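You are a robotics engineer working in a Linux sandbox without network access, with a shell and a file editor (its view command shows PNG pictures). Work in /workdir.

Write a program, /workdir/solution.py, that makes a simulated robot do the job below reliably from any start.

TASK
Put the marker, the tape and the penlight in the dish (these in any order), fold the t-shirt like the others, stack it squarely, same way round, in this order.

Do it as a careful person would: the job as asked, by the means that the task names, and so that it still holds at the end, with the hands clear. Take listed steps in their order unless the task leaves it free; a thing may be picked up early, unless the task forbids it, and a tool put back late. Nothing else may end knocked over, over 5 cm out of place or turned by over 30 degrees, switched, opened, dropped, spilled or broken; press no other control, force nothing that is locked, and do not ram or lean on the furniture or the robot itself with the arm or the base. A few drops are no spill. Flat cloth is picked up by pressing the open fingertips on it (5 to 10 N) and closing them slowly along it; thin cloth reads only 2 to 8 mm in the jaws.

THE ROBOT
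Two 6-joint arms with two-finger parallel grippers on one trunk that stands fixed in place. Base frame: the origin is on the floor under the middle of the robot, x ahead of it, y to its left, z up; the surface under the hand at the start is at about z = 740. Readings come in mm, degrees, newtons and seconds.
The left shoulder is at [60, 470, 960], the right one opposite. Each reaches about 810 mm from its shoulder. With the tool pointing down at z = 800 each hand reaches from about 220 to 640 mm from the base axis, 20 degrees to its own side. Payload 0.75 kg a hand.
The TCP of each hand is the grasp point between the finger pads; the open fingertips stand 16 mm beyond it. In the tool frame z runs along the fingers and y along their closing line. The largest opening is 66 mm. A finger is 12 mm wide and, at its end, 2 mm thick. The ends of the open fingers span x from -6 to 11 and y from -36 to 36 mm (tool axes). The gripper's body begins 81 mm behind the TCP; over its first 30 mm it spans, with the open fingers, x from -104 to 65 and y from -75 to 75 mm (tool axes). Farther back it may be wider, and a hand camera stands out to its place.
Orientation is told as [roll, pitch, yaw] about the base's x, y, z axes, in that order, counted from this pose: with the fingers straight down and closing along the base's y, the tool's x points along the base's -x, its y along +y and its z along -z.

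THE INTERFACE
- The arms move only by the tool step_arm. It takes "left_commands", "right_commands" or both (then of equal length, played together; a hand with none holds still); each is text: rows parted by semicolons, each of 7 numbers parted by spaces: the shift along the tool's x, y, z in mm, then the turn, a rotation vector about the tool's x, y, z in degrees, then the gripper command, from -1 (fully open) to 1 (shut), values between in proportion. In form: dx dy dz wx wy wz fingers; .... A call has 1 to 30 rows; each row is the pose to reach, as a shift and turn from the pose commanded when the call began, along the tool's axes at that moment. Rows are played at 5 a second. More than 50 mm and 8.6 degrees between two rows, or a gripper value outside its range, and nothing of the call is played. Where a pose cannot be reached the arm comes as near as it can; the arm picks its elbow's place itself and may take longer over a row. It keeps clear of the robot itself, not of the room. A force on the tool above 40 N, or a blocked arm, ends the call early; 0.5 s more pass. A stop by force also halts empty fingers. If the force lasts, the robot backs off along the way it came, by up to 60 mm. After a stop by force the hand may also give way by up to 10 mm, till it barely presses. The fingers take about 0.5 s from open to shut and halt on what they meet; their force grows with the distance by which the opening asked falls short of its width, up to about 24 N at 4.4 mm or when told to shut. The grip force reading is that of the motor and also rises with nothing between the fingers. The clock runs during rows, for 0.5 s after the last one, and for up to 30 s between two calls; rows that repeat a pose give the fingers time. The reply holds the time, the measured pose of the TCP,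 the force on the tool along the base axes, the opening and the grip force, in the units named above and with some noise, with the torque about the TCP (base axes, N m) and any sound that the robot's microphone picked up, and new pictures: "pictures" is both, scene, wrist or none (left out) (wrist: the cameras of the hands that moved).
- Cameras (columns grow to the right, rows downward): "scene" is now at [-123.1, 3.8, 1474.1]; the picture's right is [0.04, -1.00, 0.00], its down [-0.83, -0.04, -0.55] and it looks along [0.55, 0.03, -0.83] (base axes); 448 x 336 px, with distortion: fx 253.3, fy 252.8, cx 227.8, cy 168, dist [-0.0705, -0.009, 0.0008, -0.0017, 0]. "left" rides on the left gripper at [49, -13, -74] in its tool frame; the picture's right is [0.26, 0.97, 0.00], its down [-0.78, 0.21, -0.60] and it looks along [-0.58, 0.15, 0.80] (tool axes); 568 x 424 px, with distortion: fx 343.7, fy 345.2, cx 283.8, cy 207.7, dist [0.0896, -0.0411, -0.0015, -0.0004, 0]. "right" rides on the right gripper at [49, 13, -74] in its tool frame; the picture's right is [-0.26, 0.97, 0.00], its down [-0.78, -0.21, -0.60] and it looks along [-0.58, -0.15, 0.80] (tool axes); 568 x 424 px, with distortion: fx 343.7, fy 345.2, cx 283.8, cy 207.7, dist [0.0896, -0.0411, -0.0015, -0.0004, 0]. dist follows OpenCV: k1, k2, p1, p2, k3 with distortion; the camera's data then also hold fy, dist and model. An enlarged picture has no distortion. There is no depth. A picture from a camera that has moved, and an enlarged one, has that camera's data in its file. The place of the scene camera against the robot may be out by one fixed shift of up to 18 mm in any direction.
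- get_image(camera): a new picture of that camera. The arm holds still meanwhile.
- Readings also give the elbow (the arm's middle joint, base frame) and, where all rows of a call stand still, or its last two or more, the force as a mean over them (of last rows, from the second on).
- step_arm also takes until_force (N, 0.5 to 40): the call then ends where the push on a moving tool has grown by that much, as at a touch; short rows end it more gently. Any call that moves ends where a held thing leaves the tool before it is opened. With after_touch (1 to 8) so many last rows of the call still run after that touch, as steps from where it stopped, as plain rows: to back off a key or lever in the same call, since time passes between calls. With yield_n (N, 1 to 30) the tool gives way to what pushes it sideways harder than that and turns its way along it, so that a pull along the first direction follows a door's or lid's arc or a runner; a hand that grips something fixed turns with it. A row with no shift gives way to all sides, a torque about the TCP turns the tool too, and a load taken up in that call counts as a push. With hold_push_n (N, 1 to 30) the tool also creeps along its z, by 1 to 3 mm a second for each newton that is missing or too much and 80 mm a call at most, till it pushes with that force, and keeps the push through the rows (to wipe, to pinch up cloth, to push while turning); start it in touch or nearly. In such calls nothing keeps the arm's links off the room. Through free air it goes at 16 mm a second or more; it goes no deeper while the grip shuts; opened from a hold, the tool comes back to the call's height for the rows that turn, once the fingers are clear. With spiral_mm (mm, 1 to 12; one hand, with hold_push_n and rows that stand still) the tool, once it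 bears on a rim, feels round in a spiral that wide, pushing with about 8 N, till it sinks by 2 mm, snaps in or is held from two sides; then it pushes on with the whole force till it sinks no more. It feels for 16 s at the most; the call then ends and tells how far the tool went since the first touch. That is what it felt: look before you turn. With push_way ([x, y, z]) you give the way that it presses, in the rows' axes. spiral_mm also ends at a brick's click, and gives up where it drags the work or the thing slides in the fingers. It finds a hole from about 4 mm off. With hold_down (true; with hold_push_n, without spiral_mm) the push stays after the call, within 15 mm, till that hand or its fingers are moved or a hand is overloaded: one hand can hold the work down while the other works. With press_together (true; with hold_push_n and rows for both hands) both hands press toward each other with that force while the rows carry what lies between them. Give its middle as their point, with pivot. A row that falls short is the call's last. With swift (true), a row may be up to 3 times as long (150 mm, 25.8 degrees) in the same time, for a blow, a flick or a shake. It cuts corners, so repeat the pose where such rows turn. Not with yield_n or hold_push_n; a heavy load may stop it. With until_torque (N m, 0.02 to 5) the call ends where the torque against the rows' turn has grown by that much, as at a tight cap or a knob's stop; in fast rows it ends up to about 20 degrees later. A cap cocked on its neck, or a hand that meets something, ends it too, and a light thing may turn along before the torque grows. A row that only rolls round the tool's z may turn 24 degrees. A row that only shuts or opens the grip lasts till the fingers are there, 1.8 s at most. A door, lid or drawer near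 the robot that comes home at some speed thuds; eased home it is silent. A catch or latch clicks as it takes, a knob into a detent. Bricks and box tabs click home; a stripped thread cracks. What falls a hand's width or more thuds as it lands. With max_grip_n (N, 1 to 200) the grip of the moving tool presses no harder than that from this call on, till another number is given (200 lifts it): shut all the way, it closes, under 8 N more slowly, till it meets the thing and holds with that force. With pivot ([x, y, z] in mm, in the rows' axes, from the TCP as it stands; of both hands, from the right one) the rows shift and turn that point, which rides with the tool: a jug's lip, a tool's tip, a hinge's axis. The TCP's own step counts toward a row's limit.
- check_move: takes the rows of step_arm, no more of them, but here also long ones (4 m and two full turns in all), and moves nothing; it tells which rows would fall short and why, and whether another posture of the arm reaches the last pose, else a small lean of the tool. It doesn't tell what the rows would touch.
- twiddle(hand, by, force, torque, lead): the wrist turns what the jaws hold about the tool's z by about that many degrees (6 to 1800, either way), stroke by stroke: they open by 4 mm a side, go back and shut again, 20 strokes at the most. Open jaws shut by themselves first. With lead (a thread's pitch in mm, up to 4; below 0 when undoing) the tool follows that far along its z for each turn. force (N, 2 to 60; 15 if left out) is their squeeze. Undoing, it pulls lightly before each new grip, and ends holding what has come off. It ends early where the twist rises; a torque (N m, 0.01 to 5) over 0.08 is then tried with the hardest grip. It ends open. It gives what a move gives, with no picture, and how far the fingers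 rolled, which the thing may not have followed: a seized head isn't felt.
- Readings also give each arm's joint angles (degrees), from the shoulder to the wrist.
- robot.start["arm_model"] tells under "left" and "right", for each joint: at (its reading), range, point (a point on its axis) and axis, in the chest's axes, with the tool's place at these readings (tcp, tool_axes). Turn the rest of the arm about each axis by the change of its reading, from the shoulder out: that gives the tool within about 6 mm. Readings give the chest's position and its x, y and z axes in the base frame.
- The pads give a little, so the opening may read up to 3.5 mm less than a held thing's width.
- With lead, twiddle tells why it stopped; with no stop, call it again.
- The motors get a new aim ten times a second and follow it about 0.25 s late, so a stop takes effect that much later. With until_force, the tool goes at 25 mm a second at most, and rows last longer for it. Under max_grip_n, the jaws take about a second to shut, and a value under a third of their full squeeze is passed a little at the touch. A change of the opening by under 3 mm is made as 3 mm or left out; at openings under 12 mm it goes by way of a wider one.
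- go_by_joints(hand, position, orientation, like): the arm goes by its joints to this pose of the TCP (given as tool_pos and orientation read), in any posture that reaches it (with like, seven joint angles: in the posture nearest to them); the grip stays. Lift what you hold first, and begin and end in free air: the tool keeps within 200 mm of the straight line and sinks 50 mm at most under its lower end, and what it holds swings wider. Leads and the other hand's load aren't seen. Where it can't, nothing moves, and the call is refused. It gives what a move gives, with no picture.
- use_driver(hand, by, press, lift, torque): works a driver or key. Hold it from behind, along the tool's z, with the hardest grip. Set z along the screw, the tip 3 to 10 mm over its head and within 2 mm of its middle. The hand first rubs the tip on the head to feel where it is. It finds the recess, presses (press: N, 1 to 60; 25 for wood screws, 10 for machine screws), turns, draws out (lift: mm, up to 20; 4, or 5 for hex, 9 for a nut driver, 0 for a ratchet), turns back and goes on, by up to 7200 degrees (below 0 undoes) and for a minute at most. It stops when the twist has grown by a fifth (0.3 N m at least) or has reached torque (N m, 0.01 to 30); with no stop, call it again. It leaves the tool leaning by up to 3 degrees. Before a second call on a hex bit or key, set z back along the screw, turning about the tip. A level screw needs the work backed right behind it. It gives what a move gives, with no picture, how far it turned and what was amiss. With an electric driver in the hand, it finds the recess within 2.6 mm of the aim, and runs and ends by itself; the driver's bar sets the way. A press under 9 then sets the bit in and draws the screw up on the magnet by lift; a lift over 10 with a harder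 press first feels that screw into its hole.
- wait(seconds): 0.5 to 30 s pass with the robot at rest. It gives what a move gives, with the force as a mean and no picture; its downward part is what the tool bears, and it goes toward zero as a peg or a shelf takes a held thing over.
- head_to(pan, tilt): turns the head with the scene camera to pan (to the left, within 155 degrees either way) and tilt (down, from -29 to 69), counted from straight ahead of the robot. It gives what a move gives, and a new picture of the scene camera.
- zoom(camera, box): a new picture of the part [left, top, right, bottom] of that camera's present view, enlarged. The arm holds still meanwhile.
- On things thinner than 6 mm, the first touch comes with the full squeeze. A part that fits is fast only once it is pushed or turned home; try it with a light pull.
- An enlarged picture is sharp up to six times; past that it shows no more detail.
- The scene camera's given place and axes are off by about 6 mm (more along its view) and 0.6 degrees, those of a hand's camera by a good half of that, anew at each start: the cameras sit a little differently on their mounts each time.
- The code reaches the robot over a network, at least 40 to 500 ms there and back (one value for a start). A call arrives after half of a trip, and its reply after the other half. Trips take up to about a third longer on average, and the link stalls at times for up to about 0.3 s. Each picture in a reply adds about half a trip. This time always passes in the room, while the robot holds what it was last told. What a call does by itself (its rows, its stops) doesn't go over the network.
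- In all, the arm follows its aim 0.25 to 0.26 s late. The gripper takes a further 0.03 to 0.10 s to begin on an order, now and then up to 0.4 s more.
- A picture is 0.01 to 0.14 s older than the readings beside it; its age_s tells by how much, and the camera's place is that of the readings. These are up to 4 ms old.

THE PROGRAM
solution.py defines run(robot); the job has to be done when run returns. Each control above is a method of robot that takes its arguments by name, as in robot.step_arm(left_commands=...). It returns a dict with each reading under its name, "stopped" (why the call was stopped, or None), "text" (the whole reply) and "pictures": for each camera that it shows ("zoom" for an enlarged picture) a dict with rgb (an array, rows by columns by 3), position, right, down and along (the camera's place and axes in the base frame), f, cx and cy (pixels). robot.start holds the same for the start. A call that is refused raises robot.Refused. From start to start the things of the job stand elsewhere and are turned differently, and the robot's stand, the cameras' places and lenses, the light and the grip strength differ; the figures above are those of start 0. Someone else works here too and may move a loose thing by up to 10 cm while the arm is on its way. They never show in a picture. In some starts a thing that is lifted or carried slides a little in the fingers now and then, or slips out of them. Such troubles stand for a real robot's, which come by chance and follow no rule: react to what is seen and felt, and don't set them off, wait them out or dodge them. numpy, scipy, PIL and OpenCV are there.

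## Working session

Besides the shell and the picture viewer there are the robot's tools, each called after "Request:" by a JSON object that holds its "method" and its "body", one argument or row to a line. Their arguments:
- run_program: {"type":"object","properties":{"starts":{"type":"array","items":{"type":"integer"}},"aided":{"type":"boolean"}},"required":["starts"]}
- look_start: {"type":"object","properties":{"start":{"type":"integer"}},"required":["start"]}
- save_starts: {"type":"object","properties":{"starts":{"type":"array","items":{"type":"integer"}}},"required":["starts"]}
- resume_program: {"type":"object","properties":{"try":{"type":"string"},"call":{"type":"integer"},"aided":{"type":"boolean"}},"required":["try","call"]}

Start 0 reads:
t: 0.0
left_tool_pos: [335.2, 109.0, 1046.3]
left_orientation: [0.8, 0.7, -0.2]
left_force: [0.3, 1.0, -0.6]
left_moment: [-0.03, 0.0, -0.03]
left_width: 66.0
left_grasp_force: 0.2
left_joint angles: [52.6, 20.0, 0.0, 65.3, 0.1, 95.8, 52.4]
left_elbow: [155.9, 344.0, 1221.0]
right_tool_pos: [324.2, -138.4, 1013.3]
right_orientation: [-0.7, 0.6, 0.3]
right_force: [0.2, 0.2, 1.1]
right_moment: [-0.01, -0.01, 0.0]
right_width: 66.0
right_grasp_force: 0.1
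right_joint angles: [51.4, 13.6, 0.0, 81.1, 0.0, 86.3, 51.1]
right_elbow: [140.1, -370.0, 1238.0]
chest position: [0.0, -0.0, 959.9]
chest axes: [[1.0, 0.0, 0.0], [0.0, 1.0, 0.0], [0.0, 0.0, 1.0]]
head pan, tilt: [2.6, 56.3]
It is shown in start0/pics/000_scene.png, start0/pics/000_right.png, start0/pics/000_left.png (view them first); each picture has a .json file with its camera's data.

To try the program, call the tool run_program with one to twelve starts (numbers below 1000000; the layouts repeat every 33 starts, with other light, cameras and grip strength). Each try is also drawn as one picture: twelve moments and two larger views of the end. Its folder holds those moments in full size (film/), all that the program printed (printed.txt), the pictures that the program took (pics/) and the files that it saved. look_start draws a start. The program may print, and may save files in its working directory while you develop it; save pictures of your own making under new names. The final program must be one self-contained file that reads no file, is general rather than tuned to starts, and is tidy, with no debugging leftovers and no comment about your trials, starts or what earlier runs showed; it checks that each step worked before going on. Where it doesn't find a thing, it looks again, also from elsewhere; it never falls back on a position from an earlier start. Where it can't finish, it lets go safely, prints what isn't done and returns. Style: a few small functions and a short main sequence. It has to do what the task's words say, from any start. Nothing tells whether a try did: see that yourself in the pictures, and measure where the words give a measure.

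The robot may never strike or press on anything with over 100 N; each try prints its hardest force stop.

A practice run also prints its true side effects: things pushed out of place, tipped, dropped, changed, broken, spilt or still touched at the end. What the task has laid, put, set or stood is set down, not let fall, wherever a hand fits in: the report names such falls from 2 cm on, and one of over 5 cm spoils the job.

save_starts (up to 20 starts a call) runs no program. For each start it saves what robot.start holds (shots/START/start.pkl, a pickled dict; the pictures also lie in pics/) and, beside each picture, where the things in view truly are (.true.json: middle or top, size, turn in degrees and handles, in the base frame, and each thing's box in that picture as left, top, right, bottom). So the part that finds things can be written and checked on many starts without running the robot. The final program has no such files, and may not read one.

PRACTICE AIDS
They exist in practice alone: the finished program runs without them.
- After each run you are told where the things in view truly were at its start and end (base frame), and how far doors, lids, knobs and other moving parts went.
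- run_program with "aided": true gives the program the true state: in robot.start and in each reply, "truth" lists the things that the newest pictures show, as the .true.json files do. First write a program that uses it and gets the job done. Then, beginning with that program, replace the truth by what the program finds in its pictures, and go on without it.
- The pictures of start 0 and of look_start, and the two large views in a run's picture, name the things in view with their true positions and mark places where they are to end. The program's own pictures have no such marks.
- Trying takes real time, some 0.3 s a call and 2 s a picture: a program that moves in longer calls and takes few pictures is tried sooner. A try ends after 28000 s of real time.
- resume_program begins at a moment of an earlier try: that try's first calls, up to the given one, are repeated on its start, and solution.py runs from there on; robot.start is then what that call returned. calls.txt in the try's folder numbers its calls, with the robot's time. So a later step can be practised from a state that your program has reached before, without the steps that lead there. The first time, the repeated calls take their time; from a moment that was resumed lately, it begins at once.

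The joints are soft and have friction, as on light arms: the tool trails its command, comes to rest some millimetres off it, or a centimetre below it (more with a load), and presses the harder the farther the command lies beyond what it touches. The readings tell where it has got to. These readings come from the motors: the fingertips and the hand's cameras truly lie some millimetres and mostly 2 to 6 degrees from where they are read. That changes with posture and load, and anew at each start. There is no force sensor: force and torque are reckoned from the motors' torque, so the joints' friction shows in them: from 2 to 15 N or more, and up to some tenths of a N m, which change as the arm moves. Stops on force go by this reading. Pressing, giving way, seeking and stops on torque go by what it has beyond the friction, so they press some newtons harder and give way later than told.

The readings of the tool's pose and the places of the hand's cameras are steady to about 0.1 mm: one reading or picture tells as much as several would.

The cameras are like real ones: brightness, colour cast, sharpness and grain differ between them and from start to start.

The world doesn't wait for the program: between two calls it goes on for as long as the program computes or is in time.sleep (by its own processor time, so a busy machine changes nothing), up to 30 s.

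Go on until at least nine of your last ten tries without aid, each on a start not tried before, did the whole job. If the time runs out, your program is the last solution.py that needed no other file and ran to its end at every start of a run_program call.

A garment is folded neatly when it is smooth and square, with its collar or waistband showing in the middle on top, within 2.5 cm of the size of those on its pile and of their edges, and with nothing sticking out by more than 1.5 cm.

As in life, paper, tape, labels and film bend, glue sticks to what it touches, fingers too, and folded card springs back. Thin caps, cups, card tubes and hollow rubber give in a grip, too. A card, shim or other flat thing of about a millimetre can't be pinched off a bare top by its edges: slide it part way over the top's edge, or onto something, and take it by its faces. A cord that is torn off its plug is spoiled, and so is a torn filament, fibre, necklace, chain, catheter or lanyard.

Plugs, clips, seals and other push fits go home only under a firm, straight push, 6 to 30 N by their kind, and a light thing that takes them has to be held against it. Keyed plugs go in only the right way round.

```bash
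cd /workdir; ls -laR . | head -50; cat start0/pics/*.json; nproc; free -g; python3 -V; pip list 2>/dev/null
```

```text
.:
total 16
drwxr-xr-x  4 agent agent 4096 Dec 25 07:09 .
drwxr-xr-x 22 root  root  4096 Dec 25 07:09 ..
drwxr-xr-x  2 agent agent 4096 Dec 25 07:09 pics
drwxr-xr-x  3 agent agent 4096 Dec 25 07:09 start0

./pics:
total 8
drwxr-xr-x 2 agent agent 4096 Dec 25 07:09 .
drwxr-xr-x 4 agent agent 4096 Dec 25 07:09 ..

./start0:
total 12
drwxr-xr-x 3 agent agent 4096 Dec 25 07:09 .
drwxr-xr-x 4 agent agent 4096 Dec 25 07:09 ..
drwxr-xr-x 2 agent agent 4096 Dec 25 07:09 pics

./start0/pics:
total 856
drwxr-xr-x 2 agent agent   4096 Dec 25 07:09 .
drwxr-xr-x 3 agent agent   4096 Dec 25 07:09 ..
-rw-r--r-- 1 agent agent    274 Jan  1  1970 000_left.json
-rw-r--r-- 1 agent agent 319514 Jan  1  1970 000_left.png
-rw-r--r-- 1 agent agent    275 Jan  1  1970 000_right.json
-rw-r--r-- 1 agent agent 321036 Jan  1  1970 000_right.png
-rw-r--r-- 1 agent agent    270 Jan  1  1970 000_scene.json
-rw-r--r-- 1 agent agent 208430 Jan  1  1970 000_scene.png
{"position": [285.8, 95.3, 1122.0], "right": [-0.2541, 0.9671, 0.0152], "down": [0.7832, 0.1965, 0.5899], "along": [0.5675, 0.1618, -0.8073], "f": 343.7, "cx": 283.8, "cy": 207.7, "fy": 345.2, "dist": [0.0896, -0.0411, -0.0015, -0.0004, 0], "model": "radial", "age_s": 0.05}{"position": [276.4, -124.8, 1087.9], "right": [0.2504, 0.9681, -0.0155], "down": [0.7825, -0.193, 0.592], "along": [0.57, -0.1604, -0.8058], "f": 343.7, "cx": 283.8, "cy": 207.7, "fy": 345.2, "dist": [0.0896, -0.0411, -0.0015, -0.0004, 0], "model": "radial", "age_s": 0.029}{"position": [-123.1, 3.8, 1474.1], "right": [0.045, -0.999, 0.0], "down": [-0.8313, -0.0375, -0.5546], "along": [0.554, 0.025, -0.8321], "f": 253.3, "cx": 227.8, "cy": 168.0, "fy": 252.8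, "dist": [-0.0705, -0.009, 0.0008, -0.0017, 0], "model": "radial", "age_s": 0.032}2
               total        used        free      shared  buff/cache   available
Mem:               3           0           3           0           0           3
Swap:              0           0           0
Python 3.13.15
```

View /workdir/start0/pics/000_scene.png

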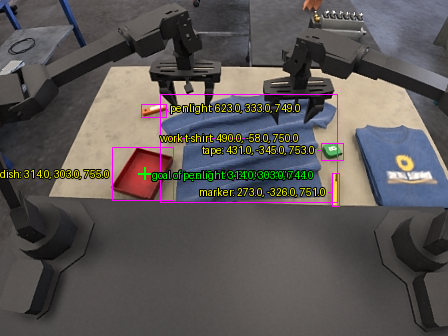

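View /workdir/start0/pics/000_left.png

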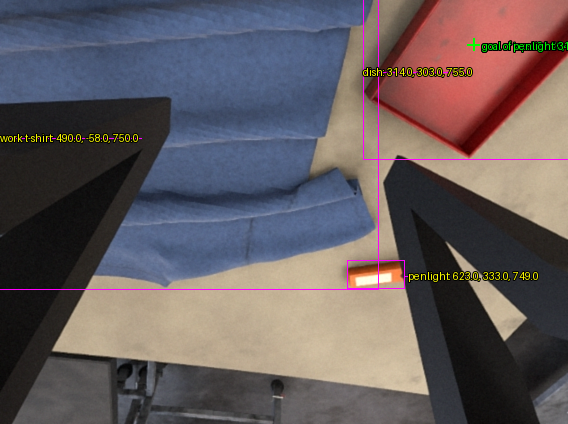

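View /workdir/start0/pics/000_right.png

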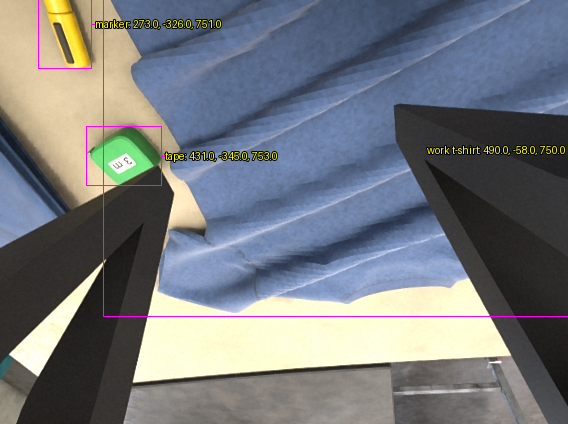

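Request:
{"method": "save_starts", "body": {
  "starts": [0,1,2,3,4,5,6,7,8,9,10,11,12,13,14,15,16,17,18,19]
}}

```text
shots/0: start.pkl, pics/000_scene.true.json, pics/000_right.true.json, pics/000_left.true.json
shots/1: start.pkl, pics/000_scene.true.json, pics/000_right.true.json, pics/000_left.true.json
shots/2: start.pkl, pics/000_scene.true.json, pics/000_right.true.json, pics/000_left.true.json
shots/3: start.pkl, pics/000_scene.true.json, pics/000_right.true.json, pics/000_left.true.json
shots/4: start.pkl, pics/000_scene.true.json, pics/000_right.true.json, pics/000_left.true.json
shots/5: start.pkl, pics/000_scene.true.json, pics/000_right.true.json, pics/000_left.true.json
shots/6: start.pkl, pics/000_scene.true.json, pics/000_right.true.json, pics/000_left.true.json
shots/7: start.pkl, pics/000_scene.true.json, pics/000_right.true.json, pics/000_left.true.json
shots/8: start.pkl, pics/000_scene.true.json, pics/000_right.true.json, pics/000_left.true.json
shots/9: start.pkl, pics/000_scene.true.json, pics/000_right.true.json, pics/000_left.true.json
shots/10: start.pkl, pics/000_scene.true.json, pics/000_right.true.json, pics/000_left.true.json
shots/11: start.pkl, pics/000_scene.true.json, pics/000_right.true.json, pics/000_left.true.json
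shots/12: start.pkl, pics/000_scene.true.json, pics/000_right.true.json, pics/000_left.true.json
shots/13: start.pkl, pics/000_scene.true.json, pics/000_right.true.json, pics/000_left.true.json
shots/14: start.pkl, pics/000_scene.true.json, pics/000_right.true.json, pics/000_left.true.json
shots/15: start.pkl, pics/000_scene.true.json, pics/000_right.true.json, pics/000_left.true.json
shots/16: start.pkl, pics/000_scene.true.json, pics/000_right.true.json, pics/000_left.true.json
shots/17: start.pkl, pics/000_scene.true.json, pics/000_right.true.json, pics/000_left.true.json
shots/18: start.pkl, pics/000_scene.true.json, pics/000_right.true.json, pics/000_left.true.json
shots/19: start.pkl, pics/000_scene.true.json, pics/000_right.true.json, pics/000_left.true.json
```

Request:
{"method": "look_start", "body": {
  "start": 1
}}

```text
t: 0.0
left_tool_pos: [338.8, 97.3, 982.9]
left_orientation: [0.8, 0.6, -0.3]
left_force: [-0.4, -0.7, -1.1]
left_moment: [0.0, -0.03, 0.01]
left_width: 65.9
left_grasp_force: 0.1
left_joint angles: [53.2, 22.6, 0.0, 73.4, 0.0, 85.0, 52.9]
left_elbow: [162.0, 333.0, 1214.0]
right_tool_pos: [271.7, -97.9, 1068.7]
right_orientation: [-0.6, 0.2, 0.3]
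right_force: [0.0, -1.2, 0.9]
right_moment: [0.01, 0.02, 0.01]
right_width: 65.9
right_grasp_force: 0.2
right_joint angles: [60.4, 14.4, 0.0, 69.4, -0.1, 96.9, 60.1]
right_elbow: [125.0, -355.2, 1235.9]
chest position: [0.1, 0.1, 959.9]
chest axes: [[1.0, 0.0, 0.0], [0.0, 1.0, 0.0], [0.0, 0.0, 1.0]]
head pan, tilt: [-11.5, 55.6]
pictures: runs/002_start1/pics/000_scene.png, runs/002_start1/pics/000_right.png, runs/002_start1/pics/000_left.png
```

Request:
{"method": "save_starts", "body": {
  "starts": [20,21,22,23,24,25,26,27,28,29,30,31,32]
}}

```text
shots/20: start.pkl, pics/000_scene.true.json, pics/000_right.true.json, pics/000_left.true.json
shots/21: start.pkl, pics/000_scene.true.json, pics/000_right.true.json, pics/000_left.true.json
shots/22: start.pkl, pics/000_scene.true.json, pics/000_right.true.json, pics/000_left.true.json
shots/23: start.pkl, pics/000_scene.true.json, pics/000_right.true.json, pics/000_left.true.json
shots/24: start.pkl, pics/000_scene.true.json, pics/000_right.true.json, pics/000_left.true.json
shots/25: start.pkl, pics/000_scene.true.json, pics/000_right.true.json, pics/000_left.true.json
shots/26: start.pkl, pics/000_scene.true.json, pics/000_right.true.json, pics/000_left.true.json
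shots/27: start.pkl, pics/000_scene.true.json, pics/000_right.true.json, pics/000_left.true.json
shots/28: start.pkl, pics/000_scene.true.json, pics/000_right.true.json, pics/000_left.true.json
shots/29: start.pkl, pics/000_scene.true.json, pics/000_right.true.json, pics/000_left.true.json
shots/30: start.pkl, pics/000_scene.true.json, pics/000_right.true.json, pics/000_left.true.json
shots/31: start.pkl, pics/000_scene.true.json, pics/000_right.true.json, pics/000_left.true.json
shots/32: start.pkl, pics/000_scene.true.json, pics/000_right.true.json, pics/000_left.true.json
```

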